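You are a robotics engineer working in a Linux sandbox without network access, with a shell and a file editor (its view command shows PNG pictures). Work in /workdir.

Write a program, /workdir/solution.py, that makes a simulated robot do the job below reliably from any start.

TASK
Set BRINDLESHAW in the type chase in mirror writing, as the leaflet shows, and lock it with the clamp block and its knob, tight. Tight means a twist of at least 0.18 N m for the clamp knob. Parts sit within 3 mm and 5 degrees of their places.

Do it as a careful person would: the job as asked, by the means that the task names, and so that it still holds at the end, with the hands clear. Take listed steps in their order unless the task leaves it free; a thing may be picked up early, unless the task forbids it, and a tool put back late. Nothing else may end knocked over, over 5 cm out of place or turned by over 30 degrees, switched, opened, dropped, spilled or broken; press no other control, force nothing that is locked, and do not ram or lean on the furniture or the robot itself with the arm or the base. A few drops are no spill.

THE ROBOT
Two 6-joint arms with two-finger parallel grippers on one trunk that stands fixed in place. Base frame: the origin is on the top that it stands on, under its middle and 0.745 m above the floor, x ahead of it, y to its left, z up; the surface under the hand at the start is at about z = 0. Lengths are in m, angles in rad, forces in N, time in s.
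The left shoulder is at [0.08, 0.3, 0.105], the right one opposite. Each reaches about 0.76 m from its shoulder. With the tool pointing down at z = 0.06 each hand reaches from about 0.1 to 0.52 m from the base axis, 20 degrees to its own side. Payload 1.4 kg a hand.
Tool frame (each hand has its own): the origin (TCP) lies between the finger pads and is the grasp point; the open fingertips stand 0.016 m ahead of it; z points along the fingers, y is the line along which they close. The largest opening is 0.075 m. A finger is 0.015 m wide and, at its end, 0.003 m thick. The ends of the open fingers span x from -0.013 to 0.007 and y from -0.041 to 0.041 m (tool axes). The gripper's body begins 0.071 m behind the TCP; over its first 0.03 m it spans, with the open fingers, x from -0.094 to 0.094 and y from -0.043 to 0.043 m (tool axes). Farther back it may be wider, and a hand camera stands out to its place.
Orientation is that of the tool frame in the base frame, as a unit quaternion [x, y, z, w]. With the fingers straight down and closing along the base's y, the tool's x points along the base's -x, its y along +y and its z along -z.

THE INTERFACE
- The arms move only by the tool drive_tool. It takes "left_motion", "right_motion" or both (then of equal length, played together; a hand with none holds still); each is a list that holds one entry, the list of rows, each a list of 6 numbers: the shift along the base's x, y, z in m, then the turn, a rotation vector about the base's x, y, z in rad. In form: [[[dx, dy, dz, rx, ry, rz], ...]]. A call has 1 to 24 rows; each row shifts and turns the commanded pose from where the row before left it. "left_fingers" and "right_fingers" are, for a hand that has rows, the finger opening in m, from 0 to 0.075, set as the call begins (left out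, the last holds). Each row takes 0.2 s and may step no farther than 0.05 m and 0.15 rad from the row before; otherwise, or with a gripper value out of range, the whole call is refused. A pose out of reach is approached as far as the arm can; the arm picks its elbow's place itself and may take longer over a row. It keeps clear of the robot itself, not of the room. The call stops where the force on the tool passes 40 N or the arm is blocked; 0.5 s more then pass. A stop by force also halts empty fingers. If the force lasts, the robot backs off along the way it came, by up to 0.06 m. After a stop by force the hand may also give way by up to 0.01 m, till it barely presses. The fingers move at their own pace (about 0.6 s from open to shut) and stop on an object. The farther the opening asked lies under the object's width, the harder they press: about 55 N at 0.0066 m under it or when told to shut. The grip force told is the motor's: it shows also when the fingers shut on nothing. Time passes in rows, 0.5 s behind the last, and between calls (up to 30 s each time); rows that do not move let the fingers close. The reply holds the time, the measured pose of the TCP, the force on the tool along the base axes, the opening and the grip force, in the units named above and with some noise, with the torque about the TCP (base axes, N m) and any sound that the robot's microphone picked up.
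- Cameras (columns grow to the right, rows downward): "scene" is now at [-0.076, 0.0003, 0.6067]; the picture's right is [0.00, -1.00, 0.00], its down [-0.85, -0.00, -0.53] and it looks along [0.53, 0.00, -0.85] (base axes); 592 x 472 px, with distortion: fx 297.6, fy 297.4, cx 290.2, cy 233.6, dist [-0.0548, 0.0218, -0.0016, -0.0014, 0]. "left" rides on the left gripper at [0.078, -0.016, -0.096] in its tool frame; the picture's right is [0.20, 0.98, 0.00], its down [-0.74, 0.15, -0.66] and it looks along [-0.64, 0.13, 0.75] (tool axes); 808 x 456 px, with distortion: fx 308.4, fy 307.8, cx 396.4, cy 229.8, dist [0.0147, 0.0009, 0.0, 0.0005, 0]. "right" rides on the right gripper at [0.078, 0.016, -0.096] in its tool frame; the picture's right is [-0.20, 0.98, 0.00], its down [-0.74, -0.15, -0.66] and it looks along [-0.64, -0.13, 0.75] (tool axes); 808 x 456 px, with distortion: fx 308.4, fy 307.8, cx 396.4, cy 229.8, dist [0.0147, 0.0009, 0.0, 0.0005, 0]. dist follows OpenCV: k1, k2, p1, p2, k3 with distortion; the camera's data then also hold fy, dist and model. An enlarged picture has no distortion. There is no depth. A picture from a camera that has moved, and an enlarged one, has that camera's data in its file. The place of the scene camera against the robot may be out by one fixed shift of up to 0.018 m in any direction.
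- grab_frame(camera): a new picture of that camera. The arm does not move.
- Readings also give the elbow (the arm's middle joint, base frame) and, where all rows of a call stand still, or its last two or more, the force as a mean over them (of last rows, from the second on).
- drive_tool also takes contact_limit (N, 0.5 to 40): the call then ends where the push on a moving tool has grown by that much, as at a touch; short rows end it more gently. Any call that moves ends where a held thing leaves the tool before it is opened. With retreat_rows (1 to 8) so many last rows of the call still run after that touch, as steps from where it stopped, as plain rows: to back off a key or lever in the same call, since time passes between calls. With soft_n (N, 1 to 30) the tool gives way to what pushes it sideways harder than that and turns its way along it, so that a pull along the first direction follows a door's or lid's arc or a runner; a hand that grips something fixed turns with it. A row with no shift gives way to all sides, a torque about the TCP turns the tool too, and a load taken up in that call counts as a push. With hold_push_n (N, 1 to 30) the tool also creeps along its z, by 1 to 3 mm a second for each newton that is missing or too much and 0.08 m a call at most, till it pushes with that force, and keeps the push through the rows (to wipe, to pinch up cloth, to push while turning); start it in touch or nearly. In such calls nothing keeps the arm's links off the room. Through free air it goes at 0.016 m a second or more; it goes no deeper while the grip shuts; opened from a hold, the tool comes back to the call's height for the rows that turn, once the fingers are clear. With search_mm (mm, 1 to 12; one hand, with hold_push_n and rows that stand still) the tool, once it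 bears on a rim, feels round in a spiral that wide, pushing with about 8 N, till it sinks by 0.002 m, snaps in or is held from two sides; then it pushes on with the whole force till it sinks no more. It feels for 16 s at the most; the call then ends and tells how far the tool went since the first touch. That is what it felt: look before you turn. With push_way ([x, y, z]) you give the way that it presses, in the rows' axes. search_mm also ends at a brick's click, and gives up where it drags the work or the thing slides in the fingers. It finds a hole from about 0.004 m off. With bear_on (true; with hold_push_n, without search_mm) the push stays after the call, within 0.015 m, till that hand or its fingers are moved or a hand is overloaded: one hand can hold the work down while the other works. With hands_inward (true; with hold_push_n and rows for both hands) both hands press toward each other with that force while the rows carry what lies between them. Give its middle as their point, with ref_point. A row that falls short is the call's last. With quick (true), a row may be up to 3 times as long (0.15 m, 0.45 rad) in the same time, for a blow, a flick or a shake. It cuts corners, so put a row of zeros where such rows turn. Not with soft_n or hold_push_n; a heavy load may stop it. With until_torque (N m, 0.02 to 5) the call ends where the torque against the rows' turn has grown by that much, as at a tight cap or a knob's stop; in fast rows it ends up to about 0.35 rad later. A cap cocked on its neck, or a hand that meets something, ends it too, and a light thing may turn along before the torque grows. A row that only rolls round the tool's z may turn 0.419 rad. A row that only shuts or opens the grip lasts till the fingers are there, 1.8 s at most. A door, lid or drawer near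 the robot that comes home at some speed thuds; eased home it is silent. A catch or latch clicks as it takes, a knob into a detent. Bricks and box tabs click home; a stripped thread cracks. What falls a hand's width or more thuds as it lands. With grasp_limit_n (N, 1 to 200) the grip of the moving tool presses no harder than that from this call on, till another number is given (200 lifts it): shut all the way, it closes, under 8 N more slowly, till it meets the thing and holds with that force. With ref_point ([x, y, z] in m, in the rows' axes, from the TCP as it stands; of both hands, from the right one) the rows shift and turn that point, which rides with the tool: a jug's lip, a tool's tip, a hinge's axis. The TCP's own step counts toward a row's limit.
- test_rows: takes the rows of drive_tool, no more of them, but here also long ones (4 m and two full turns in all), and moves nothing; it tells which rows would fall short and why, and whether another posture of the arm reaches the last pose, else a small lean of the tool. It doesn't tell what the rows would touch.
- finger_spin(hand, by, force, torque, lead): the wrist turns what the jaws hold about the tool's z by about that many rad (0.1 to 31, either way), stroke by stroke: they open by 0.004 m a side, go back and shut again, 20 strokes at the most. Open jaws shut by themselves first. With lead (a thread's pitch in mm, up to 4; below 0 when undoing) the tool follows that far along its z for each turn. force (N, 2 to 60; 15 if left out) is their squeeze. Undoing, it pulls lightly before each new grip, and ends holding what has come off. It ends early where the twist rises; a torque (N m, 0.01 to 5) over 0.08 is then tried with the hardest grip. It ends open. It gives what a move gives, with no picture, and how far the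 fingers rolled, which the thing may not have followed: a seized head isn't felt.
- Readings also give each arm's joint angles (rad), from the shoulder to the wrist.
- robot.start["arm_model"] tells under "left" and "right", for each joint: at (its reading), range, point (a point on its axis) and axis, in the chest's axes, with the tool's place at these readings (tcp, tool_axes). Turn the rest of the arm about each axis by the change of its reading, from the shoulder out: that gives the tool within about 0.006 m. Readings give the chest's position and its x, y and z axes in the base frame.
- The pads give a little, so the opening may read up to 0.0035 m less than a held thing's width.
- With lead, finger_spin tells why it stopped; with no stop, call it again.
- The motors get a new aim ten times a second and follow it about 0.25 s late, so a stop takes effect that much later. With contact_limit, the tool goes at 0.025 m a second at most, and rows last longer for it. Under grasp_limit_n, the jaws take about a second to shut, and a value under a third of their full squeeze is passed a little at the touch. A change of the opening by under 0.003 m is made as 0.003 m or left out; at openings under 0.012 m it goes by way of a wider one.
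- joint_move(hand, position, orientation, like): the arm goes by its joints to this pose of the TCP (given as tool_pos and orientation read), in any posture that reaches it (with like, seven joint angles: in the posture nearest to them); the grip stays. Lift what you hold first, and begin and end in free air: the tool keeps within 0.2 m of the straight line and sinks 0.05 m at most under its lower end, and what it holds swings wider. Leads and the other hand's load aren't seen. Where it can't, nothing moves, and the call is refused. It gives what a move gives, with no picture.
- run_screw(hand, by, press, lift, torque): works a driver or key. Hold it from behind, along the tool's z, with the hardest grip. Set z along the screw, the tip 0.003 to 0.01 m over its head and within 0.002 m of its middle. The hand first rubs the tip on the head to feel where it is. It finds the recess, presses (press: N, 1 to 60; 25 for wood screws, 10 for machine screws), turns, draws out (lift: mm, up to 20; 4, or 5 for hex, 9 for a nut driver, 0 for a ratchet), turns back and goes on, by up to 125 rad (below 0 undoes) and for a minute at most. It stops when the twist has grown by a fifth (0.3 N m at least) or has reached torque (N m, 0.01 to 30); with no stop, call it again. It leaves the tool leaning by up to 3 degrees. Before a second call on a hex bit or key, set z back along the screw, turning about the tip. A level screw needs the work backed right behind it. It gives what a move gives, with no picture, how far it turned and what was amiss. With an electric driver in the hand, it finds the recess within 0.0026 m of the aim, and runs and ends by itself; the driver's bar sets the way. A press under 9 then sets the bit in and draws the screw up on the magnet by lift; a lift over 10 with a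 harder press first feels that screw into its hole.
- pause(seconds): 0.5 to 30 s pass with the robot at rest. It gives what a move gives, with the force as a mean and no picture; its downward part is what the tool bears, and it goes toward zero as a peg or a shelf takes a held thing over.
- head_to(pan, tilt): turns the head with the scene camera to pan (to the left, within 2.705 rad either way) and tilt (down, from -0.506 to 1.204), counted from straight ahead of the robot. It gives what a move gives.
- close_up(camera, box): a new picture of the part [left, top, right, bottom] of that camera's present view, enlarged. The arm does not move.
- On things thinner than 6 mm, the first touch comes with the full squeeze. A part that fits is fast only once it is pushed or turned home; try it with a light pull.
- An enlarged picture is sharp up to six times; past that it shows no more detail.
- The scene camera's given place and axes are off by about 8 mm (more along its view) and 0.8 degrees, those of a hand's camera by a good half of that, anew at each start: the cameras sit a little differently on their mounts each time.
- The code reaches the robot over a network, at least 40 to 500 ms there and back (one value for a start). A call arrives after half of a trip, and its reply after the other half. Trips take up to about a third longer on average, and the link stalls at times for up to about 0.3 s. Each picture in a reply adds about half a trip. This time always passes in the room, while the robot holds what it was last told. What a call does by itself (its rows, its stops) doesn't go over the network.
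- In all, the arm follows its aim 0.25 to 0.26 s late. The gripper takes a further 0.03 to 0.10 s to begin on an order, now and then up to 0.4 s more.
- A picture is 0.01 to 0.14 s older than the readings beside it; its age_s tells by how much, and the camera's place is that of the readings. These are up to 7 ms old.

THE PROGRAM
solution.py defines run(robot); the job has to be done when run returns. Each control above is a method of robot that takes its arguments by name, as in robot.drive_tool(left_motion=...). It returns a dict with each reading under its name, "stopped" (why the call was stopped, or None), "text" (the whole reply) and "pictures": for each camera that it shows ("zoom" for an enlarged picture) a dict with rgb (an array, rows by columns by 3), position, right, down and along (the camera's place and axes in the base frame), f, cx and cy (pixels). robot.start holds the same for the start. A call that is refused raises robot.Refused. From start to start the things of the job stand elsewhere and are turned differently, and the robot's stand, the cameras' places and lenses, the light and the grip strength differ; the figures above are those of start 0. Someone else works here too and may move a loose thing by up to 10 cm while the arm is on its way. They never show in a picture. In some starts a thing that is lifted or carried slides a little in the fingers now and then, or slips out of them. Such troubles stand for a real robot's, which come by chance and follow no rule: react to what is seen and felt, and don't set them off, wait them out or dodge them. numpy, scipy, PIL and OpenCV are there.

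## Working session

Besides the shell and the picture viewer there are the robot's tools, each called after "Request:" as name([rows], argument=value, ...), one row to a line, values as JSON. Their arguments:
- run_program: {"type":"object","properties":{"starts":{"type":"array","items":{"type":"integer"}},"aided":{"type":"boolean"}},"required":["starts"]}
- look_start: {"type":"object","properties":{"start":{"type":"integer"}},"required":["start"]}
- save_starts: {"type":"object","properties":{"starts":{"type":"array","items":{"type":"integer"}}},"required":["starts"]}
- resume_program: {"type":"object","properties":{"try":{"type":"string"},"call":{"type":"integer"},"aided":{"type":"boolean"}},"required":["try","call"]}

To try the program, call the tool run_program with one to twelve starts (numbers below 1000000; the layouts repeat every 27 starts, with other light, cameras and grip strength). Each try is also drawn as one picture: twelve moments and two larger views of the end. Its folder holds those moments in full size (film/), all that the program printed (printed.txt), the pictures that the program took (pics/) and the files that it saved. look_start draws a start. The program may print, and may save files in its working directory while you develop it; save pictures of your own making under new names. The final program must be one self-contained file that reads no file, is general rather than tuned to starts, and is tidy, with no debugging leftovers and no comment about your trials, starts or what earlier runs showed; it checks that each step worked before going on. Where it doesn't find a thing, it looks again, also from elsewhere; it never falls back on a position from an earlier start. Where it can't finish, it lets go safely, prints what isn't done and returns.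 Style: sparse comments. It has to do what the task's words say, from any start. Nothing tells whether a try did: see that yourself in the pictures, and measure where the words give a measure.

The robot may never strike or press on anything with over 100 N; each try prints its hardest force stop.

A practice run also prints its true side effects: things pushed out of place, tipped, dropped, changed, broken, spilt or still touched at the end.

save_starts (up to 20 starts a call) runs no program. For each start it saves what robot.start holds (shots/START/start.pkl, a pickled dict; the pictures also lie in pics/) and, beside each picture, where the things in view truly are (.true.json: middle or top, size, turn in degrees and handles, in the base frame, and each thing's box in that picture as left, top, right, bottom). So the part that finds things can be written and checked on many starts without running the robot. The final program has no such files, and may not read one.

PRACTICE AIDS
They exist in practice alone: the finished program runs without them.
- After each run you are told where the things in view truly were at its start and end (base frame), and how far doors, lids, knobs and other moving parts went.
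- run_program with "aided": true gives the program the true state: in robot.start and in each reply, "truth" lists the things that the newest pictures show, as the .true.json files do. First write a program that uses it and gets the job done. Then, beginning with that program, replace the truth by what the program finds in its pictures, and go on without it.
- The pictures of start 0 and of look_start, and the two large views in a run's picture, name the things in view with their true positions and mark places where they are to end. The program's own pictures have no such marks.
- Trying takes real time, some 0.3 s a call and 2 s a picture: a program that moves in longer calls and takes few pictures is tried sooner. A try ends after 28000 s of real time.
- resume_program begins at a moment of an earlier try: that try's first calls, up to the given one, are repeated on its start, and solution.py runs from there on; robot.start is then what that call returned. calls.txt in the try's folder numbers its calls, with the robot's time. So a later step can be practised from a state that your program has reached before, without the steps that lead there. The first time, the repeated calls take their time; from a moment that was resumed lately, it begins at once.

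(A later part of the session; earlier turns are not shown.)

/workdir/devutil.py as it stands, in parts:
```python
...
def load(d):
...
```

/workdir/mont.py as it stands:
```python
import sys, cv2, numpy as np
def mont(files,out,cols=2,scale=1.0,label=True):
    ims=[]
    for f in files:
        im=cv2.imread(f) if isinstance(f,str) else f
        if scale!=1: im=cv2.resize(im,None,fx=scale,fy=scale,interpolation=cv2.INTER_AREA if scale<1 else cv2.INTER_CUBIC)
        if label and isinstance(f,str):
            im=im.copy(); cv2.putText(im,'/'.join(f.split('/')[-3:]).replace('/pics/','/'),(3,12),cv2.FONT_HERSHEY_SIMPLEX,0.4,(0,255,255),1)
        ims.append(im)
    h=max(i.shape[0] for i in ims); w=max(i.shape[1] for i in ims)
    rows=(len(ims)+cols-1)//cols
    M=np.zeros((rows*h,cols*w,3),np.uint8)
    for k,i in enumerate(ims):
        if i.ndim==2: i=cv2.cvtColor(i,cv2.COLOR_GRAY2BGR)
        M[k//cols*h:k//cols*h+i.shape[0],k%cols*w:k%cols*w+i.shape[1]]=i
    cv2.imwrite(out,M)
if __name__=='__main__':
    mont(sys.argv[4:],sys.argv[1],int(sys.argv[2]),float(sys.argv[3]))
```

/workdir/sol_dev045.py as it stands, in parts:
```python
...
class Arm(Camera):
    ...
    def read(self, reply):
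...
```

View /workdir/runs/045_start250/film.png

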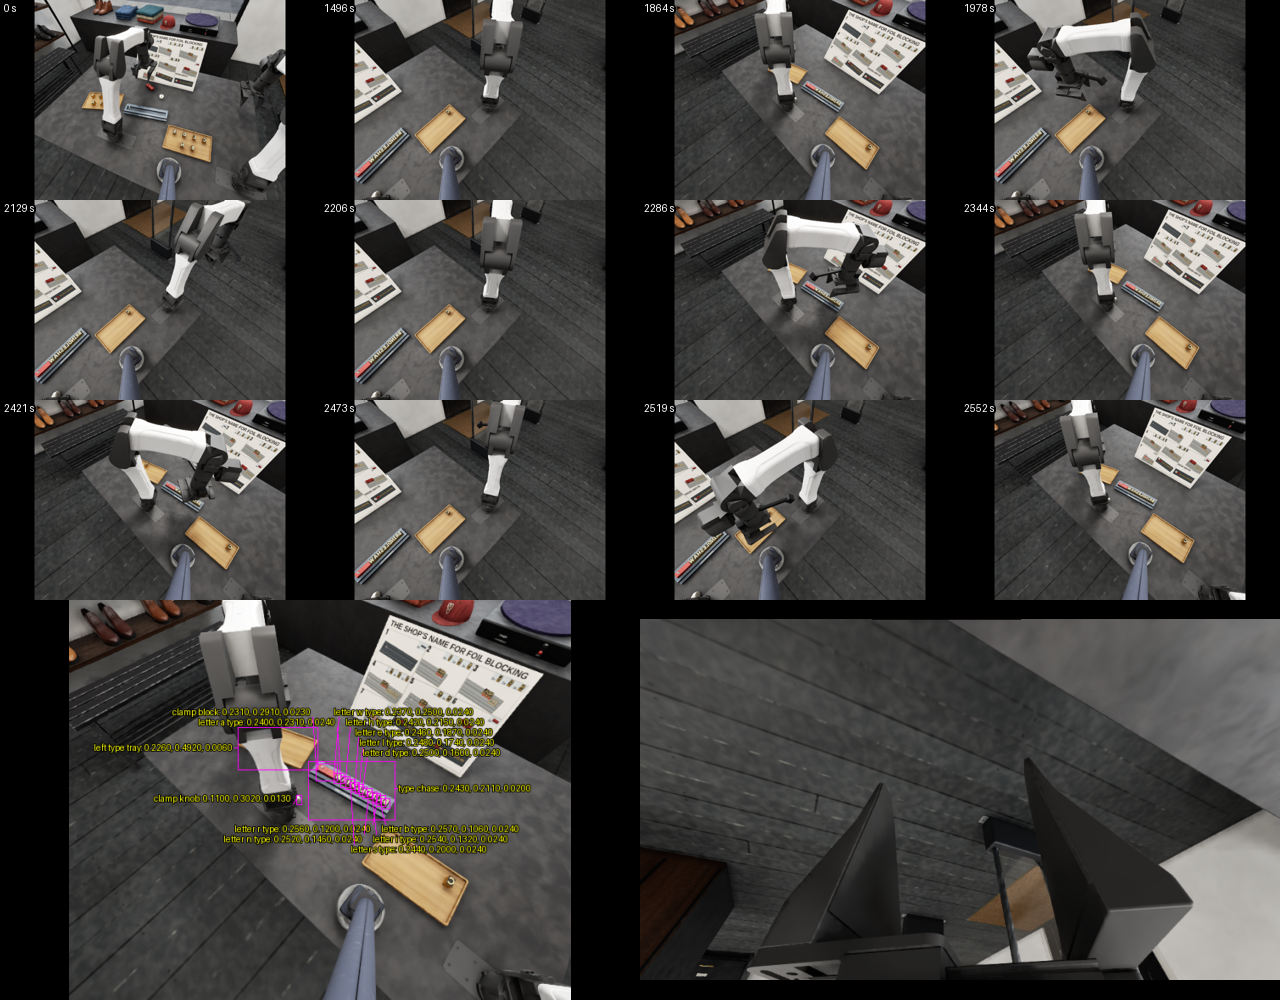

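```bash
cd /workdir && awk '$1>=668 && $1<=712' runs/045_start250/notes.txt | grep -vE "verify" | cut -c1-220 | head -90; python3 - <<'EOF'
exec(open('dev.py').read())
last=None
for n,name,args,r in load('runs/045_start250'):
    k=[t for t in r.get('truth') or [] if 'knob' in t['name']]
    if k and n<720:
        s=(k[0]['centre'],k[0].get('tilt'))
        if s!=last: print(n,name,round(r['t'],1),s,r.get('left_tool_pos'),r.get('left_gripper_width'),r.get('stopped'),r.get('sound'))
        last=s
EOF
```

```text
669 follow chase 0.93 0.91 282 [-0.7 -0.8 -0.4 -0.2 -0.0  0.1]
669    truth chase [ 1.8 -0.3  0.2  0.2] 
669 follow block 0.92 0.9 70 [-0.3 -0.7  1.0 -0.3  0.5  0.0]
669    truth block [1.4 0.0 0.7 0.1] 
669 SET block [ 1.0 -0.2 -0.2  0.4 -0.0 -0.1]
669 direct knob left 0.42 [0.0 3.1 0.0]
669 route left 0 19 [np.float64(0.078), np.float64(0.077)]
671 follow knob 0.98 0.99 82 [-1.7 -1.4 -4.5 -0.7  0.5 -0.0]
671    truth knob [  0.7  -3.0  -0.8 -44.9] 
672 settle [-0.2 -1.1  2.9] [-6.1  8.0  1.2 -2.3 -8.0 -5.2]
673 settle [1.5 0.2 2.1] [ 2.6  1.8  7.2 -3.6  2.0  3.5]
674 follow knob 0.97 0.98 82 [ 0.0  0.4 -0.4 -0.4 -0.0 -0.1]
674    truth knob [  0.7  -2.9  -0.8 -45.1] 
675 settle [-0.2 -0.7  1.7] [-0.9  2.5  4.1 -5.4  1.9 -1.0]
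676 settle [-0.7 -0.1 -0.9] [-2.6  1.6 -5.0  3.5 -4.1 -0.8]
677 follow knob 0.99 0.99 82 [-0.2 -0.1  0.1 -0.3 -0.1 -0.0]
677    truth knob [  0.7  -2.8  -0.8 -45.0] 
678 at grasp [-0.9  0.6 -1.2 -0.2 -0.1 -0.1] [-1.3  0.7 -1.7 -0.4  1.8  0.6]
679 gripped 0.0276 51.4
681 held knob 1 0.79 66 [-0.2  0.4 -0.5 -0.4  0.2  0.3]
681 route left 0 21 [np.float64(0.074), np.float64(0.054)]
684 follow chase 0.8 0.91 221 [-2.0  1.2  1.0  0.3  0.2  0.4]
684    truth chase [ 1.4 -0.6  0.1  0.3] 
685 held knob 1 0.96 66 [-0.0 -0.0  0.0 -0.0  0.0 -0.0]
686 settle [-0.3  0.2 -0.3] [-2.2  2.0 -2.5  1.1 -2.5 -2.0]
688 held knob 1 0.98 65 [-0.1 -0.0 -0.0  0.1  0.0  0.0]
688 follow chase 0.79 0.93 189 [ 0.4  0.3  0.4  0.4 -0.1 -0.2]
688    truth chase [ 1.4 -0.6  0.1  0.3] 
688 IN CHASE [-0.6 -0.7 10.1] [ 1.1 -0.2  1.3]
689 settle [-0.1  0.7 -0.9] [ 1.7 -5.6 -0.2  1.1 -2.3  0.7]
690 settle [-0.5  0.2 -1.5] [-2.3 -4.7 -2.9  1.8 -3.8 -5.1]
691 settle [-0.7  0.4 -0.3] [ 5.3 -0.0 -1.8 -0.7  1.7  4.2]
693 held knob 1 0.98 65 [-0.0  0.0  0.0  0.0  0.0 -0.0]
693 follow chase 0.8 0.92 187 [-0.0  0.3  0.3  0.3 -0.0 -0.0]
693    truth chase [ 1.4 -0.7  0.1  0.3] 
693 IN CHASE [-0.4 -0.9 10.1] [0.5 0.2 0.9]
694 settle [ 0.7 -0.6  0.5] [-7.7 -3.0  3.7 -1.4 -2.3 -3.9]
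695 settle [-0.3 -0.3  0.6] [ 0.5  4.0 -0.5 -2.2  1.8 -1.2]
697 held knob 1 0.99 65 [-0.0  0.0  0.0  0.0  0.0  0.0]
697 follow chase 0.79 0.92 190 [-0.1  0.1  0.3  0.2  0.0  0.0]
697    truth chase [ 1.4 -0.7  0.1  0.3] 
697 IN CHASE [ 0.4 -0.4 11.0] [0.2 1.0 0.1]
698 knob down [ 0.3  0.3 -2.1] [(-82.0, [0.243, 0.211, 0.02]), (165.0, [0.23, 0.304, 0.048])]
702 held knob 1 0.99 65 [-0.0 -0.0  0.0 -0.1 -0.0 -0.1]
702 follow chase 0.79 0.89 198 [-0.7  1.8  0.1 -0.2 -0.0  0.4]
702    truth chase [ 1.4 -0.7  0.1  0.3] 
702 IN CHASE [ 2.2 -0.5  5.0] [-0.5 -0.1 -0.1]
705 SET knob [  1.7  -0.7   5.0  -0.1  -0.7 132.0]
705 route left 0 20 [np.float64(0.071), np.float64(0.071)]
707 follow knob 0.34 0.34 82 [ 0.8  9.1 -1.8  0.8  0.1  2.1]
708 TROUBLE Trouble('knob is not where it was')
0 start 0.0 ([0.379, 0.164, 0.009], 0) [0.3969, 0.2951, 0.1122] 0.075 None None
680 drive_tool 1096.8 ([0.378, 0.164, 0.06], 0) [0.3813, 0.1636, 0.0706] 0.0276 None None
682 drive_tool 1102.8 ([0.23, 0.302, 0.084], 1) [0.2291, 0.3075, 0.0949] 0.0276 None None
686 drive_tool 1106.6 ([0.229, 0.306, 0.054], 1) [0.2287, 0.3104, 0.0641] 0.0276 None None
689 drive_tool 1109.8 ([0.23, 0.306, 0.054], 1) [0.2292, 0.3106, 0.0637] 0.0276 None None
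690 drive_tool 1112.0 ([0.229, 0.305, 0.053], 1) [0.2288, 0.3101, 0.063] 0.0276 None None
691 drive_tool 1114.2 ([0.229, 0.305, 0.054], 1) [0.2285, 0.3102, 0.0641] 0.0276 None None
694 drive_tool 1117.5 ([0.231, 0.305, 0.055], 1) [0.2301, 0.3092, 0.0651] 0.0276 None None
695 drive_tool 1119.8 ([0.23, 0.305, 0.055], 1) [0.229, 0.3095, 0.0651] 0.0276 None None
698 drive_tool 1122.4 ([0.23, 0.304, 0.048], 1) [0.2295, 0.3097, 0.0585] 0.0276 None None
699 drive_tool 1126.0 ([0.228, 0.303, 0.049], 1) [0.2306, 0.3065, 0.0587] 0.0276 None None
704 drive_tool 1131.0 ([0.111, 0.301, 0.014], 90) [0.2301, 0.3075, 0.0588] 0.0378 None None
```

```bash
cd /workdir; ls; cat build.sh; wc -l src/*.py
```

```text
allroutes_221.pkl
allroutes_231.pkl
allroutes_239.pkl
allroutes_242.pkl
allroutes_245.pkl
an1.pkl
an1.py
an10.py
an100.py
an101.py
an102.py
an103.py
an104.py
an105.py
an11.py
an110.py
an111.py
an112.py
an113.py
an114.py
an115.py
an116.py
an12.py
an13.py
an14.py
an15.py
an16.py
an17.py
an18.py
an19.py
an2.py
an20.py
an21.py
an22.py
an23.py
an24.py
an25.py
an26.py
an27.py
an28.py
an29.py
an3.py
an30.py
an31.py
an32.py
an33.py
an34.py
an35.py
an36.py
an37.py
an38.py
an39.py
an4.py
an40.py
an41.py
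an42.py
an43.py
an44.py
an45.py
an46.py
an47.py
an48.py
an49.py
an5.py
an50.py
an51.py
an52.py
an53.py
an54.py
an55.py
an56.py
an57.py
an58.py
an59.py
an6.py
an60.py
an61.py
an62.py
an63.py
an64.py
an65.py
an66.py
an67.py
an68.py
an69.py
an7.py
an70.py
an71.py
an72.py
an73.py
an74.py
an75.py
an76.py
an77.py
an78.py
an79.py
an8.py
an80.py
an81.py
an82.py
an83.py
an84.py
an85.py
an86.py
an87.py
an88.py
an89.py
an9.py
an90.py
an91.py
an92.py
an93.py
an94.py
an95.py
an96.py
an97.py
an98.py
an99.py
blocks.pkl
body.pkl
bound.pkl
build.sh
calib0.py
calib1.py
calib2.py
calib3.py
calib4.py
calib5.py
calib6.py
calib7.py
calib8.py
cap
cap.py
cards.pkl
dev.py
devutil.py
ed.py
fallen.pkl
feas.py
final.py
guard.pkl
l.txt
lay.py
layouts.pkl
lint.py
mont.py
o0.txt
o1.txt
o111a.txt
o111b.txt
o112a.txt
o112b.txt
o114.txt
o115a.txt
o115b.txt
o116a.txt
o116b.txt
o87a.txt
o87b.txt
offline.py
p200.py
p201.py
p202.py
p203.py
p204.py
pics
plot.py
rd0.pkl
rd1.pkl
replay.py
routes0.pkl
routes1.pkl
routes_229.pkl
routes_242.pkl
runs
shots
sol_dev020.py
sol_dev037.py
sol_dev040.py
sol_dev042.py
sol_dev043.py
sol_dev044.py
sol_dev045.py
sol_final_v8.py
sol_v2.py
solution.py
src
src_old
src_v1
src_v10a
src_v10b
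src_v11
src_v2
src_v3
src_v4
src_v5
src_v6
src_v7
src_v8
src_v9
start0
t1.py
tr.npy
v
v110.png
w140.pkl
#!/bin/sh
cd /workdir/src && cat kin.py view.py track.py models.py solids.py find.py world.py sight.py "$@" devlog.py > ../solution.py && cd .. && python3 -c "import ast;ast.parse(open('solution.py').read())"
   125 src/devlog.py
    28 src/droptest.py
    20 src/droptest2.py
    21 src/droptest3.py
    21 src/e1.py
    24 src/e10.py
    52 src/e11.py
    29 src/e12.py
    40 src/e13.py
    52 src/e14.py
    29 src/e15.py
    36 src/e16.py
    65 src/e17.py
    61 src/e2.py
    29 src/e3.py
    32 src/e4.py
   182 src/e5.py
    34 src/e6.py
    48 src/e7.py
    34 src/e8.py
    52 src/e9.py
    60 src/exparm.py
   143 src/find.py
   576 src/job.py
    81 src/kin.py
   300 src/models.py
     2 src/parts.py
   299 src/plan.py
   342 src/sight.py
    84 src/solids.py
   142 src/track.py
    56 src/view.py
   328 src/world.py
  3427 total
```

```bash
cd /workdir; cat src/job.py
```

```text
WORD = "BRINDLESHAW"
PARTS = (*WORD, "block", "knob")
TIGHT = 0.4
KNOB_RUN = 2 * math.pi * (STUD_TOP - FLOOR - BLOCK[2]) / PITCH
SETBACKS = Trouble, ValueError, LookupError, cv2.error
# Heading from the shoulder, roll of the hand and distance from the shoulder.
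LOOKOUTS = ((0.9, 0, 0.2), (0.1, 0, 0.2), (-0.7, 0, 0.2), (0.9, -1.5, 0.32), (0.9, 1.5, 0.2), (1.7, 1.5, 0.32),
            (0.9, 0, 0.32), (-0.7, 1.5, 0.2), (-1.4, 0, 0.2), (1.7, 0, 0.2))


def place_of(name):
    """Where a part belongs, in the frame of the chase. The word starts at the end that is away from the stud."""
    if name == "block":
        return pose((STUD_X - HOLE_X, 0, FLOOR))
    if name == "knob":
        return pose((STUD_X, 0, FLOOR + BLOCK[2]))
    k = WORD.index(name)
    play = (1.0 + 0.15 * k) * MM
    return pose((CHANNEL_END - play - sum(WIDTH[c] for c in WORD[:k]) - WIDTH[name] / 2, 0, FLOOR))


def unturned(g):
    return pose(r=(0, 0, -yaw_of(g))) @ g


def turning(at, g, first, last):
    """Tool poses that turn a knob about its axis from one heading to another."""
    return [pose(at, (0, 0, yaw)) @ g for yaw in np.linspace(first, last, int(abs(first - last) / 0.11) + 2)]


class Job(Planner):
    def __init__(self, robot):
        super().__init__(robot)
        self.tried, self.misjudged, self.turned = Counter(), Counter(), 0.0

    def go(self, arm, q, fingers=None):
        arm.reset_aim()
        steps = self.route(arm, q, max(fingers or arm.opening, 0.04))
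        arm.move(steps[:-1] + [q + arm.lead(q - arm.q)] * 2, fingers=fingers)

    def travel(self, arm, t, fingers=None):
        self.park(arm.other)
        self.go(arm, arm.joints(t), fingers)

    def park(self, arm):
        q = self.rest(arm)
        if np.abs(q - arm.q).max() > 0.1:
            self.go(arm, q)

    def tour(self, arm, lookouts):
        """Takes an arm to each of the lookouts that it can get to."""
        for heading, roll, radius in lookouts:
            t = perch(arm.name, heading, radius) @ pose(r=(0, 0, roll * SIDE[arm.name]))
            if self.can_reach(arm, t, 0.025):
                try:
                    self.travel(arm, t, None if arm.holds else 0.075)
                except Trouble:
                    continue
                yield arm

    def viewpoints(self):
        """Moves the head and the arms from one place to look from to the next."""
        for arm in sorted(self.arms, key=lambda arm: -np.abs(arm.q - self.rest(arm)).max()):
            if not arm.holds:
                arm.grip(0.075)
                yield arm
        for pans, lookouts in (((0, 0.8, -0.8), ()), ((-0.8, 0, 0.8, 1.7, -1.7), LOOKOUTS[:3]),
                               ((-0.8, 0, 0.8), LOOKOUTS[3:])):
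            for pan in pans:
                self.head.turn(pan)
                yield self.head
            for arm in self.arms:
                for _ in self.tour(arm, lookouts):
                    yield arm
                    self.head.turn(SIDE[arm.name] * 0.8)
                    yield self.head
                self.park(arm)

    def search(self, *names):
        cameras = self.viewpoints()
        while self.missing(names):
            camera = next(cameras, None)
            if not camera:
                raise NotFound("not found: " + ", ".join(sorted(self.missing(names))))
            self.scan(camera, self.missing(EVERYTHING))

    def survey(self):
        for arm in self.arms:
            arm.calibrate()
        for pan in (0, 0.8, -0.8, -1.7, -2.6, 1.7, 2.6):
            if abs(pan) < 1 or "card" not in self.world:
                self.head.turn(pan)
                self.scan(self.head, self.missing(EVERYTHING) | {"card"})
        for arm in self.arms:
            for _ in self.tour(arm, LOOKOUTS[:3]):
                if not arm.calibrated:
                    arm.calibrate()
                self.scan(arm, EVERYTHING - {"card"})
            self.park(arm)
        for pan in (-0.8, 0, 0.8):
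            self.head.turn(pan)
            self.scan(self.head, self.missing(EVERYTHING) | {"card", "chase"})
            self.map_clutter(self.look(self.head))
        self.search("chase", *PARTS)

    def map_clutter(self, view):
        g = Ground(view, 0.008, 0.015)
        warm = g.tint((1, 0, -1))
        for i, j in np.argwhere(g.seen & (warm > g.usual(warm) + 0.09)):
            xy = g.low + g.step * np.array([j, i])
            away = {name: apart(pose((*xy, 0)), t) for name, t in self.world.things().items()}
            if min(away.values(), default=1) < 0.12 and away.get("block", 1) > 0.05:
                self.clutter.append(xy)

    def spot_again(self, arm, name):
        """Looks at a thing from close by, and forgets where it was if it is not in view."""
        w = self.world
        at = apply(w[name], (0, 0, 0.015))
        if name == "chase":
            seen = self.follow(name, [self.look(arm, apply(arm.tool, (0, 0, 0.03)), 0.05), self.look(arm)], 0.005)
        elif fallen(name) or askew(w[name]) or name in self.dropped - WIDTH.keys():
            seen = self.find_fallen(arm, part_of(name), apply(w[name], size_of(name) * (0, 0, 0.5)))
            if seen and seen != name:
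                raise Trouble(f"{part_of(name)} lies another way up")
        elif name in WIDTH:
            view = self.look(arm, at, 0.045)
            seen = name in self.read_letters(view, at, 0.04, set(WIDTH))
            if not seen and name in w and all(apart(w[name], t) > 0.012 for other, t in w.things().items()
                                              if other not in (name, "chase")):
                seen = self.follow(name, [view])
        else:
            seen = self.follow(name, [self.look(arm, at, 0.045)])
        if not seen and name not in self.scan(arm, {name}):
            w.forget(name)
            raise Trouble(f"{name} is not where it was")

    def goal(self, name):
        return self.world["chase"] @ place_of(part_of(name))

    def ways_to_set(self, name):
        """(cost, arm, grip) for all that can put a part in its place, or right a fallen one, the cheapest first."""
        if fallen(name):
            return [(cost, arm, righting_grasp(name, turn))
                    for turn, cost in ((math.pi, 0), (0, 0.3)) for arm in self.arms]
        if name != "knob":
            return self.ways_to_hold(name, self.goal(name), True)
        arcs = [(arm, lean, self.arc(arm, self.goal(name)[:3, 3], knob_grasp(0, lean)))
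                for arm in self.arms for lean in KNOB_LEANS]
        return cheapest((arc[0] + abs(lean) + 0.1 * (k % 3 > 0), arm, knob_grasp(k * math.pi / 6, lean))
                        for arm, lean, arc in arcs if arc for k in range(12))

    def ranked(self, name, ways):
        t = self.world[name]
        return cheapest((cost + self.crowding(arm, name, t, g) + 0.3 * self.tried[name, arm, g.tobytes()], arm, g)
                        for cost, arm, g in ways)

    def effort_to_take(self, arm, name, t, g):
        return self.effort(arm, t, g, self.surroundings(arm), max(width_in(name, g) + 0.011, 0.04))

    def choose(self, name):
        """The arm and the grip with which to take a part up: one that can set it, or else one to pass it on."""
        here = self.world[name]
        ways = self.ranked(name, [(cost + effort, arm, g) for cost, arm, g in self.ways_to_set(name)
                                  if (effort := self.effort_to_take(arm, name, here, g)) is not None])
        if ways and ways[0][0] < 2.5:
            note("direct", name, ways[0][1].name, round(ways[0][0], 2), rotvec(ways[0][2]))
            return ways[0][1:]
        firsts = self.ranked(name, self.ways_to_hold(name, here, False))
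        for cost, arm, g in firsts[:6]:
            relay = self.relay_for(arm, *put_down(name, g))
            if relay and not (ways and ways[0][0] < cost + relay[0] + 1):
                note("relay", name, arm.name, round(cost, 2), rotvec(g), round(relay[0], 2), relay[1][:2, 3] * 1e3)
                return arm, g
        if ways or firsts:
            return (ways or firsts)[0][1:]
        self.world.forget(name)
        raise Trouble(f"no arm can take {name}")

    def relay_for(self, arm, name, g):
        onward = self.ways_to_set(name)[:4]
        return self.relay(name, arm, g, onward, self.goal(name)[:2, 3]) if onward else None

    def reach(self, arm, name, g):
        """Brings the open fingers around a part, looking at it on the way."""
        w = self.world
        planned = w[name]

        def wanted():
            return w[name] @ pose(r=(0, 0, yaw_of(planned) - yaw_of(w[name]))) @ g if name == "knob" else w[name] @ g
        self.travel(arm, carried(planned) @ g, fingers=min(width_in(name, g) + 0.024, 0.075))
        self.spot_again(arm, name)
        if (apart(planned, w[name]) > 0.03 or np.linalg.norm(rotvec(inv(arm.tool) @ wanted())) > 0.5
                or self.effort_to_take(arm, name, wanted() @ inv(g), g) is None):
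            raise Trouble(f"{name} lies elsewhere")
        above = lift(size_of(name)[2] + 0.005 - finger_reach(g, 0)[0])
        for _ in range(3):
            arm.settle(above @ wanted(), tries=2)
            if not self.follow(name, [self.look(arm, apply(w[name], (0, 0, 0.015)), 0.03)]):
                raise Trouble(f"{name} is not under the hand")
            if apart(wanted(), arm.tool) < 0.9 * MM:
                break
        arm.line(wanted())
        note("at grasp", difference(wanted(), arm.tool, np.zeros(3)) * U, arm.sag * 1e3)
        if arm.tool[2, 3] - wanted()[2, 3] > 6 * MM:
            raise Trouble(f"the fingers do not get down around {name}")

    def pick(self, name):
        w = self.world
        arm, g = self.choose(name)
        way = name, arm, g.tobytes()
        self.tried[way] += 1
        try:
            self.reach(arm, name, g)
        except Stopped:
            self.tried[way] += 5
            raise
        # The pads may square up a part that they meet askew.
        width, slack = width_in(name, g), 0.02 * abs(g[2, 1])
        arm.grip(max(width - slack - 0.008, 0), 5)
        note("gripped", arm.opening, arm.squeeze)
        self.check_grip(arm, name, width, slack)
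        t = w[name]
        w.forget(name)
        arm.holds, arm.in_hand = name, inv(arm.tool) @ t
        if 0.1 < abs(g[2, 1]) < 0.4:
            arm.in_hand = rolled(math.atan(g[2, 1] / g[2, 2])) @ arm.in_hand
        arm.in_hand[1, 3] -= apply(arm.in_hand, size_of(name) * (0, 0, 0.5))[1]
        arm.line(carried(t) @ inv(t) @ arm.tool, 0.012)
        self.check_held(arm)
        self.dropped.discard(name)

    @staticmethod
    def check_grip(arm, name, width, slack=0.0):
        if not -4 * MM - slack < arm.opening - width < MM or arm.squeeze < 4:
            raise Trouble(f"{name} is not alone between the fingers")

    def look_at_held(self, arm):
        return self.look(arm, apply(arm.tool @ arm.in_hand, (0, 0, 0.012)), 0.03 + 0.02 * (arm.holds == "block"))

    def check_held(self, arm, view=None):
        if arm.squeeze < 10 or not self.sight_held(arm, view or self.look_at_held(arm)):
            raise Trouble(f"{arm.holds} is not seen in the hand")

    def release(self, arm, level):
        """Lets go of a part that stands on a level, and lifts the hand off it."""
        arm.relax()
        name, t = arm.holds, arm.tool @ arm.in_hand
        arm.grip(min(arm.opening + 0.01, 0.075))
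        arm.holds = None
        self.remember(name, t)
        self.world.put(name, pose((*t[:2, 3], level), (0, 0, yaw_of(t))), standing(0.0025, 0.04))
        self.world.tie(name, arm)
        arm.line(lift(0.004) @ carried(t) @ inv(t) @ arm.tool, 0.01)

    def set_down(self, arm):
        """Puts the held part on a free place, from where it can be taken another way."""
        name, g = put_down(arm.holds, inv(arm.in_hand))
        tipped = g @ arm.in_hand
        for _ in range(4):
            relay = ("chase" in self.world and self.relay_for(arm, name, g)
                     or self.relay(name, arm, g, [(0, arm, g)], arm.tool[:2, 3]))
            if not relay:
                raise Trouble(f"no place to put {name} down")
            t = relay[1]
            # The place counts as taken unless all goes well there.
            self.clutter.append(t[:2, 3])
            self.travel(arm, carried(t) @ g)
            view = self.look(arm, t[:3, 3], 0.06)
            self.hide_held(view)
            if max(self.wood_around(view, t, radius) for radius in (0.012, 0.025, 0.035)) < 0.15:
                break
        self.sight_held(arm, self.look_at_held(arm))
        down = t @ tipped @ inv(arm.in_hand)
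        arm.line(lift(0.01) @ down, 0.01)
        arm.line(lift(-0.002) @ down, 0.004)
        self.clutter.pop()
        arm.holds, arm.in_hand = name, arm.in_hand @ inv(tipped)
        self.release(arm, 0)
        self.spot_again(arm, name)

    def held_in_chase(self, arm, down=False):
        """Looks at the chase and at the held part, and tells where the part is in the chase's frame."""
        views = [self.look(arm, apply(arm.tool, (0, 0, 0.02)), 0.045), self.look(arm)]
        if down:
            self.sight_held(arm, views[0], (1,))
        else:
            self.check_held(arm, views[0])
        if not self.follow("chase", views):
            raise Trouble("the chase is not under the hand")
        note("IN CHASE", (self.felt_in_chase(arm) - place_of(arm.holds)[:3, 3]) * 1e3, arm.force)
        return self.felt_in_chase(arm)

    def tool_for(self, arm, t):
        return self.world["chase"] @ t @ inv(arm.in_hand)

    def felt_in_chase(self, arm):
        return (inv(self.world["chase"]) @ arm.tool @ arm.in_hand)[:3, 3]

    def hover(self, arm, t, tolerance):
        """Holds the part still at t in the chase's frame, within the tolerances along x and y."""
        for k in range(8):
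            arm.settle(self.tool_for(arm, t), min(tolerance), 3)
            if (np.abs(self.held_in_chase(arm) - t[:3, 3])[:2] < np.add(tolerance, 0.1 * MM * k)).all():
                return
        raise Trouble(f"{arm.holds} does not come to rest over its place")

    def approach(self, arm, t):
        self.travel(arm, self.tool_for(arm, carried(t)))
        self.spot_again(arm, "chase")
        self.check_held(arm)
        if not self.can_set(arm) or apart(self.tool_for(arm, t), arm.tool) > 0.03:
            raise Trouble(f"{arm.holds} cannot be set from here")

    def set_letter(self, arm):
        name = arm.holds
        free = min([place_of(name)[0, 3] - 2 * MM]
                   + [t[0, 3] - (WIDTH[c] + WIDTH[name]) / 2 for c, t in self.row.items()])
        self.approach(arm, pose((free, 0, FLOOR)))
        for gap in (4 * MM, 6 * MM, 9 * MM, 12 * MM):
            back = pose((free - gap, 0, FLOOR))
            self.hover(arm, lift(0.015) @ back, (2 * MM, 0.9 * MM))
            arm.line(self.tool_for(arm, lift(MM) @ back))
            if self.felt_in_chase(arm)[2] < FLOOR + 0.0055:
                break
            arm.line(lift(0.012) @ arm.tool)
        else:
            raise Trouble(f"{name} does not go into the chase")
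        # A held letter is judged a little off, by an amount that goes with the arm and the way round of the grip.
        manner = arm, arm.in_hand[0, 0] > 0
        self.slide(arm, pose((-self.misjudged[manner], 0, 0)) @ place_of(name))
        felt = self.felt_in_chase(arm)[0] + self.misjudged[manner]
        self.leave_in_chase(arm)
        seen = (inv(self.world["chase"]) @ self.world[name])[0, 3]
        self.misjudged[manner] += 0.6 * np.clip(seen - felt, -3 * MM, 3 * MM)
        note("misjudged", round(self.misjudged[manner] * 1e3, 1))

    def slide(self, arm, place):
        """Moves the held letter along the chase's floor to a place, pushing the row ahead of it if need be."""
        early, late, most = np.array((-0.7, 0.7, 9) if arm.holds == WORD[-1] else (-2.5, 1.2, 6)) * MM
        ahead, way, looked = MM, 1, False
        for _ in takewhile(lambda _: ahead < most, range(16)):
            short = place[0, 3] - self.felt_in_chase(arm)[0]
            note("slide", round(short * 1e3, 1), round(ahead * 1e3, 1), self.felt_in_chase(arm)[1:] * 1e3 - (0, 12.4), arm.force)
            if not early < short < late:
                if short * way < 0:
                    ahead, way = ahead / 2 - way * MM / 2, -way
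                arm.line(self.tool_for(arm, pose((ahead, 0, MM)) @ place), 0.003)
                ahead, looked = ahead + way * 0.8 * MM, False
            elif looked:
                break
            else:
                arm.relax()
                self.held_in_chase(arm, down=True)
                looked = True

    def leave_in_chase(self, arm):
        """Lets go of a part, and measures from above where it has come to sit."""
        w, name = self.world, arm.holds
        self.release(arm, FLOOR)
        above = arm.tool
        for shift in ((0, 0, 0.04), (-0.04, 0, 0.04), (0.02, 0, 0.01)):
            t = pose(w["chase"][:3, :3] @ shift) @ above
            arm.line(t if self.can_reach(arm, t, 0.012) else arm.tool, 0.02, fingers=0.075)
            views = [self.look(arm, apply(w[name], (0, 0, 0.02)), 0.045), self.look(arm)]
            if self.follow("chase", views) and self.follow(name, views[:1]):
                return
        w.forget(name)
        raise Trouble(f"{name} is not seen in the chase")

    def set_block(self, arm):
        place = place_of("block")
        self.approach(arm, place)
        # Depth is what the camera judges least well, so further tries go toward it and away from it.
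        toward = math.copysign(MM, (inv(self.world["chase"]) @ arm.eye)[0, 3] - place[0, 3])
        for off in (0, 1.6, -1.6, 3.2, -3.2):
            place = pose((off * toward, 0, 0)) @ place_of("block")
            self.hover(arm, lift(STUD_TOP - FLOOR + 0.0045) @ place, (0.6 * MM, 0.5 * MM))
            arm.line(self.tool_for(arm, lift(STUD_TOP - FLOOR - 0.008) @ place), 0.003)
            if self.felt_in_chase(arm)[2] < STUD_TOP - 0.003:
                break
            arm.line(lift(0.008) @ arm.tool)
        else:
            raise Trouble("the block does not go over the stud")
        arm.line(self.tool_for(arm, lift(-MM) @ place), 0.004)
        note("block down", self.felt_in_chase(arm) * 1e3)
        if self.felt_in_chase(arm)[2] > FLOOR + 0.006:
            raise Trouble("the block does not go down into the chase")
        self.leave_in_chase(arm)

    def knob_arc(self, arm, g):
        return self.arc(arm, self.goal("knob")[:3, 3], unturned(g))

    def set_knob(self, arm):
        """Starts the knob on the stud's thread."""
        _, first, last = self.knob_arc(arm, inv(arm.in_hand))

        def on_stud(height):
            turn = first - yaw_of(inv(arm.in_hand)) - yaw_of(self.world["chase"])
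            return pose((STUD_X, 0, STUD_TOP + height), (0, 0, turn))

        def centred(at):
            return math.hypot(at[0] - STUD_X, at[1]) < 2.5 * MM

        def resists_pull():
            before = arm.tool[2, 3]
            arm.line(lift(0.005) @ arm.tool)
            note("pull", round((arm.tool[2, 3] - before) * 1e3, 1), arm.force)
            return arm.tool[2, 3] - before < 2 * MM
        self.approach(arm, on_stud(0))
        for _ in range(5):
            self.hover(arm, on_stud(0.004), (0.5 * MM, 0.5 * MM))
            arm.dip(self.felt_in_chase(arm)[2] - STUD_TOP + 0.004)
            note("knob down", (self.felt_in_chase(arm) - (STUD_X, 0, STUD_TOP)) * 1e3, state())
            if centred(self.felt_in_chase(arm)):
                at = (lift(-0.002) @ arm.tool @ arm.in_hand)[:3, 3]
                arm.drive(arm.along(turning(at, unturned(inv(arm.in_hand)), first, last)), until_torque=0.35)
                arm.relax()
                if centred(self.held_in_chase(arm, down=True)) or resists_pull():
                    break
            arm.line(lift(0.008) @ arm.tool)
        else:
            raise Trouble("the knob does not go onto the stud")
        self.turned = first - last
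        self.release(arm, STUD_TOP - PITCH)
        self.world.loosen("knob", [0, 0, 1.5 * MM, 0, 0, 0])

    def tighten(self):
        """Runs the knob down the stud stroke by stroke with a light grip, and then turns it tight with a hard one."""
        w, ways = self.world, self.ways_to_set("knob")
        if not ways:
            raise Trouble("no arm can turn the knob")
        arm, g = ways[0][1], unturned(ways[0][2])
        _, first, last = self.knob_arc(arm, g)
        self.reach(arm, "knob", pose(r=(0, 0, first - yaw_of(w["knob"]))) @ g)

        def sweep(a, b):
            return arm.along(turning(w["knob"][:3, 3], g, a, b))

        def open_and_turn_back(look):
            turn = (first - last) / 2 - math.remainder(yaw_of(arm.tool) - (first + last) / 2, 2 * math.pi)
            self.turned += turn
            w["knob"][2, 3] -= PITCH * turn / (2 * math.pi)
            arm.grip(2 * KNOB_R + 0.014, 2)
            arm.move(sweep(first - turn, first))
            if look:
                w.loosen("knob", [MM, MM, MM / 2, 0, 0, 0.1])
                if not self.follow("knob", [self.look(arm, apply(w["knob"], (0, 0, 0.015)), 0.04)]):
                    raise Trouble("the knob is not on the stud")
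            wanted = pose(w["knob"][:3, 3], (0, 0, first)) @ g
            note("knob", w["knob"][:3, 3] * 1e3, "miss", difference(wanted, arm.tool, np.zeros(3)) * U)
            if np.linalg.norm((wanted - arm.tool)[:3, 3]) > 2.5 * MM:
                arm.line(wanted)

        def turns_tight():
            arm.grip(0, 6, grasp_limit_n=200)
            twists = [0.0, 0.0]
            for yaw in np.arange(first, max(last, first - 1), -0.035):
                arm.move(sweep(yaw, yaw - 0.035)[-1:] * 2)
                twists.append(arm.twist)
                note("final", round(yaw - first, 3), arm.force, arm.twist, arm.opening, (arm.aim - arm.q) * 1e3, state())
                if np.mean(twists[-3:]) > TIGHT:
                    return True
            return False

        for stroke in takewhile(lambda _: self.turned < 2 * KNOB_RUN, range(100)):
            arm.grip(0, 6, grasp_limit_n=12)
            note("knob grip", arm.opening, arm.squeeze)
            self.check_grip(arm, "knob", 2 * KNOB_R)
            stopped = arm.drive(sweep(first, last), until_torque=0.35)
            # A knob that has come down on the block either stops the hand or slips between the fingers.
            if stopped and "torque" not in stopped and "left the tool" not in stopped:
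                raise Stopped(stopped)
            note("stroke", stroke, bool(stopped), round(self.turned, 1), arm.force, arm.twist, state())
            firm = stopped or self.turned > KNOB_RUN - 2 * math.pi
            open_and_turn_back(firm or stroke % 4 == 0)
            if firm:
                if turns_tight():
                    arm.relax()
                    arm.grip(2 * KNOB_R + 0.014)
                    arm.drive(arm.straight(lift(0.04) @ arm.tool, 0.01))
                    return
                open_and_turn_back(False)
        raise Trouble("the knob does not get tight")

    def can_set(self, arm):
        name, g = arm.holds, inv(arm.in_hand)
        if fallen(name) or abs(g[2, 1]) > 0.1:
            return False
        if name == "knob":
            return g[2, 2] < -0.9 and self.knob_arc(arm, g) is not None
        low, _, front = finger_reach(g, SHOULDER)
        note("grip low, front", round(low * 1e3, 1), round((size_of(name)[0] / 2 - front) * 1e3, 1))
        return (abs(g[1, 1]) > 0.9 and 8.5 * MM < low < 17 * MM and front < size_of(name)[0] / 2 + 1.2 * MM
                and self.effort(arm, self.goal(name), g, self.surroundings(arm), 0.03) is not None)

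    def in_place(self, name, slack):
        """Whether a part sits at its place; the last letter has to leave room for the block."""
        miss = difference(self.goal(name), self.world[name], np.zeros(3))
        if np.linalg.norm(miss[:3]) < 0.015:
            note("SET", name, miss * U)
        if name == "knob":
            return np.linalg.norm(miss[:2]) < 7.5 * MM and miss[2] > -4 * MM and np.linalg.norm(miss[3:5]) < 0.15
        along = (0.9 if name == WORD[-1] else 3.3) * MM + slack
        return (np.abs(miss[[0, 1, 2, 5]]) < (along, 2.5 * MM, 4 * MM, 0.08)).all()

    def recover(self):
        """Opens the hands that hold nothing, and lifts both clear of the work."""
        for arm in self.arms:
            if arm.holds and arm.squeeze < 10:
                self.dropped.add(part_of(arm.holds))
                self.remember(arm.holds, arm.tool @ arm.in_hand)
                arm.holds = None
            if not arm.holds:
                arm.grip(min(max(arm.opening + 0.01, 0.035), 0.075), grasp_limit_n=200)
            clear = 0.1 if "block" in self.row else 0.085
            if arm.tool[2, 3] < clear - 0.007:
                arm.drive(arm.straight(lift(clear - arm.tool[2, 3]) @ arm.tool, 0.01))

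    def bring(self, name):
        """Takes one step after the other till a part is in its place. Tells what kept it from that, if anything."""
        w, patience, fails, trouble = self.world, 24, 0, "it does not stay in its place"
        for step in takewhile(lambda _: patience > 0, range(60)):
            try:
                self.search("chase", name)
                arm = next((arm for arm in self.arms if arm.holds), None)
                if arm and fails < 2 and self.can_set(arm):
                    {"block": self.set_block, "knob": self.set_knob}.get(name, self.set_letter)(arm)
                elif arm:
                    self.set_down(arm)
                elif name not in w or not self.in_place(name, 0.1 * MM * min(step, 6)):
                    fails = 0
                    self.pick(self.known_as(name))
                else:
                    if name == "knob":
                        self.tighten()
                    self.row[name] = pose(((inv(w["chase"]) @ w[name])[0, 3], 0, place_of(name)[2, 3]))
                    w.forget(name)
                    return None
            except SETBACKS as error:
                note("TROUBLE", repr(error), *[__import__("traceback").format_exc()] * (not isinstance(error, Trouble)))
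                trouble, fails, patience = str(error), fails + 1, patience - (7 if isinstance(error, NotFound) else 1)
                self.recover()
        return trouble

    def withdraw(self):
        """Puts down what is still held and takes the hands clear."""
        for arm in self.arms:
            with suppress(*SETBACKS):
                if arm.holds:
                    self.set_down(arm)
            if arm.holds:
                arm.drive(arm.straight(lift(-(arm.tool @ arm.in_hand)[2, 3]) @ arm.tool), contact_limit=10)
                arm.holds = None
            self.recover()
        for arm in self.arms:
            with suppress(Trouble):
                self.park(arm)


def run(robot):
    job = Job(robot)
    try:
        job.survey()
    except SETBACKS:
        job.recover()
    for k, name in enumerate(PARTS):
        trouble = job.bring(name)
        if trouble:
            print(f"Not done: {', '.join(PARTS[k:])} ({trouble}).")
            break
    else:
        print(f"{WORD} is set and the knob is tight.")
    job.withdraw()
    devend(job)
```

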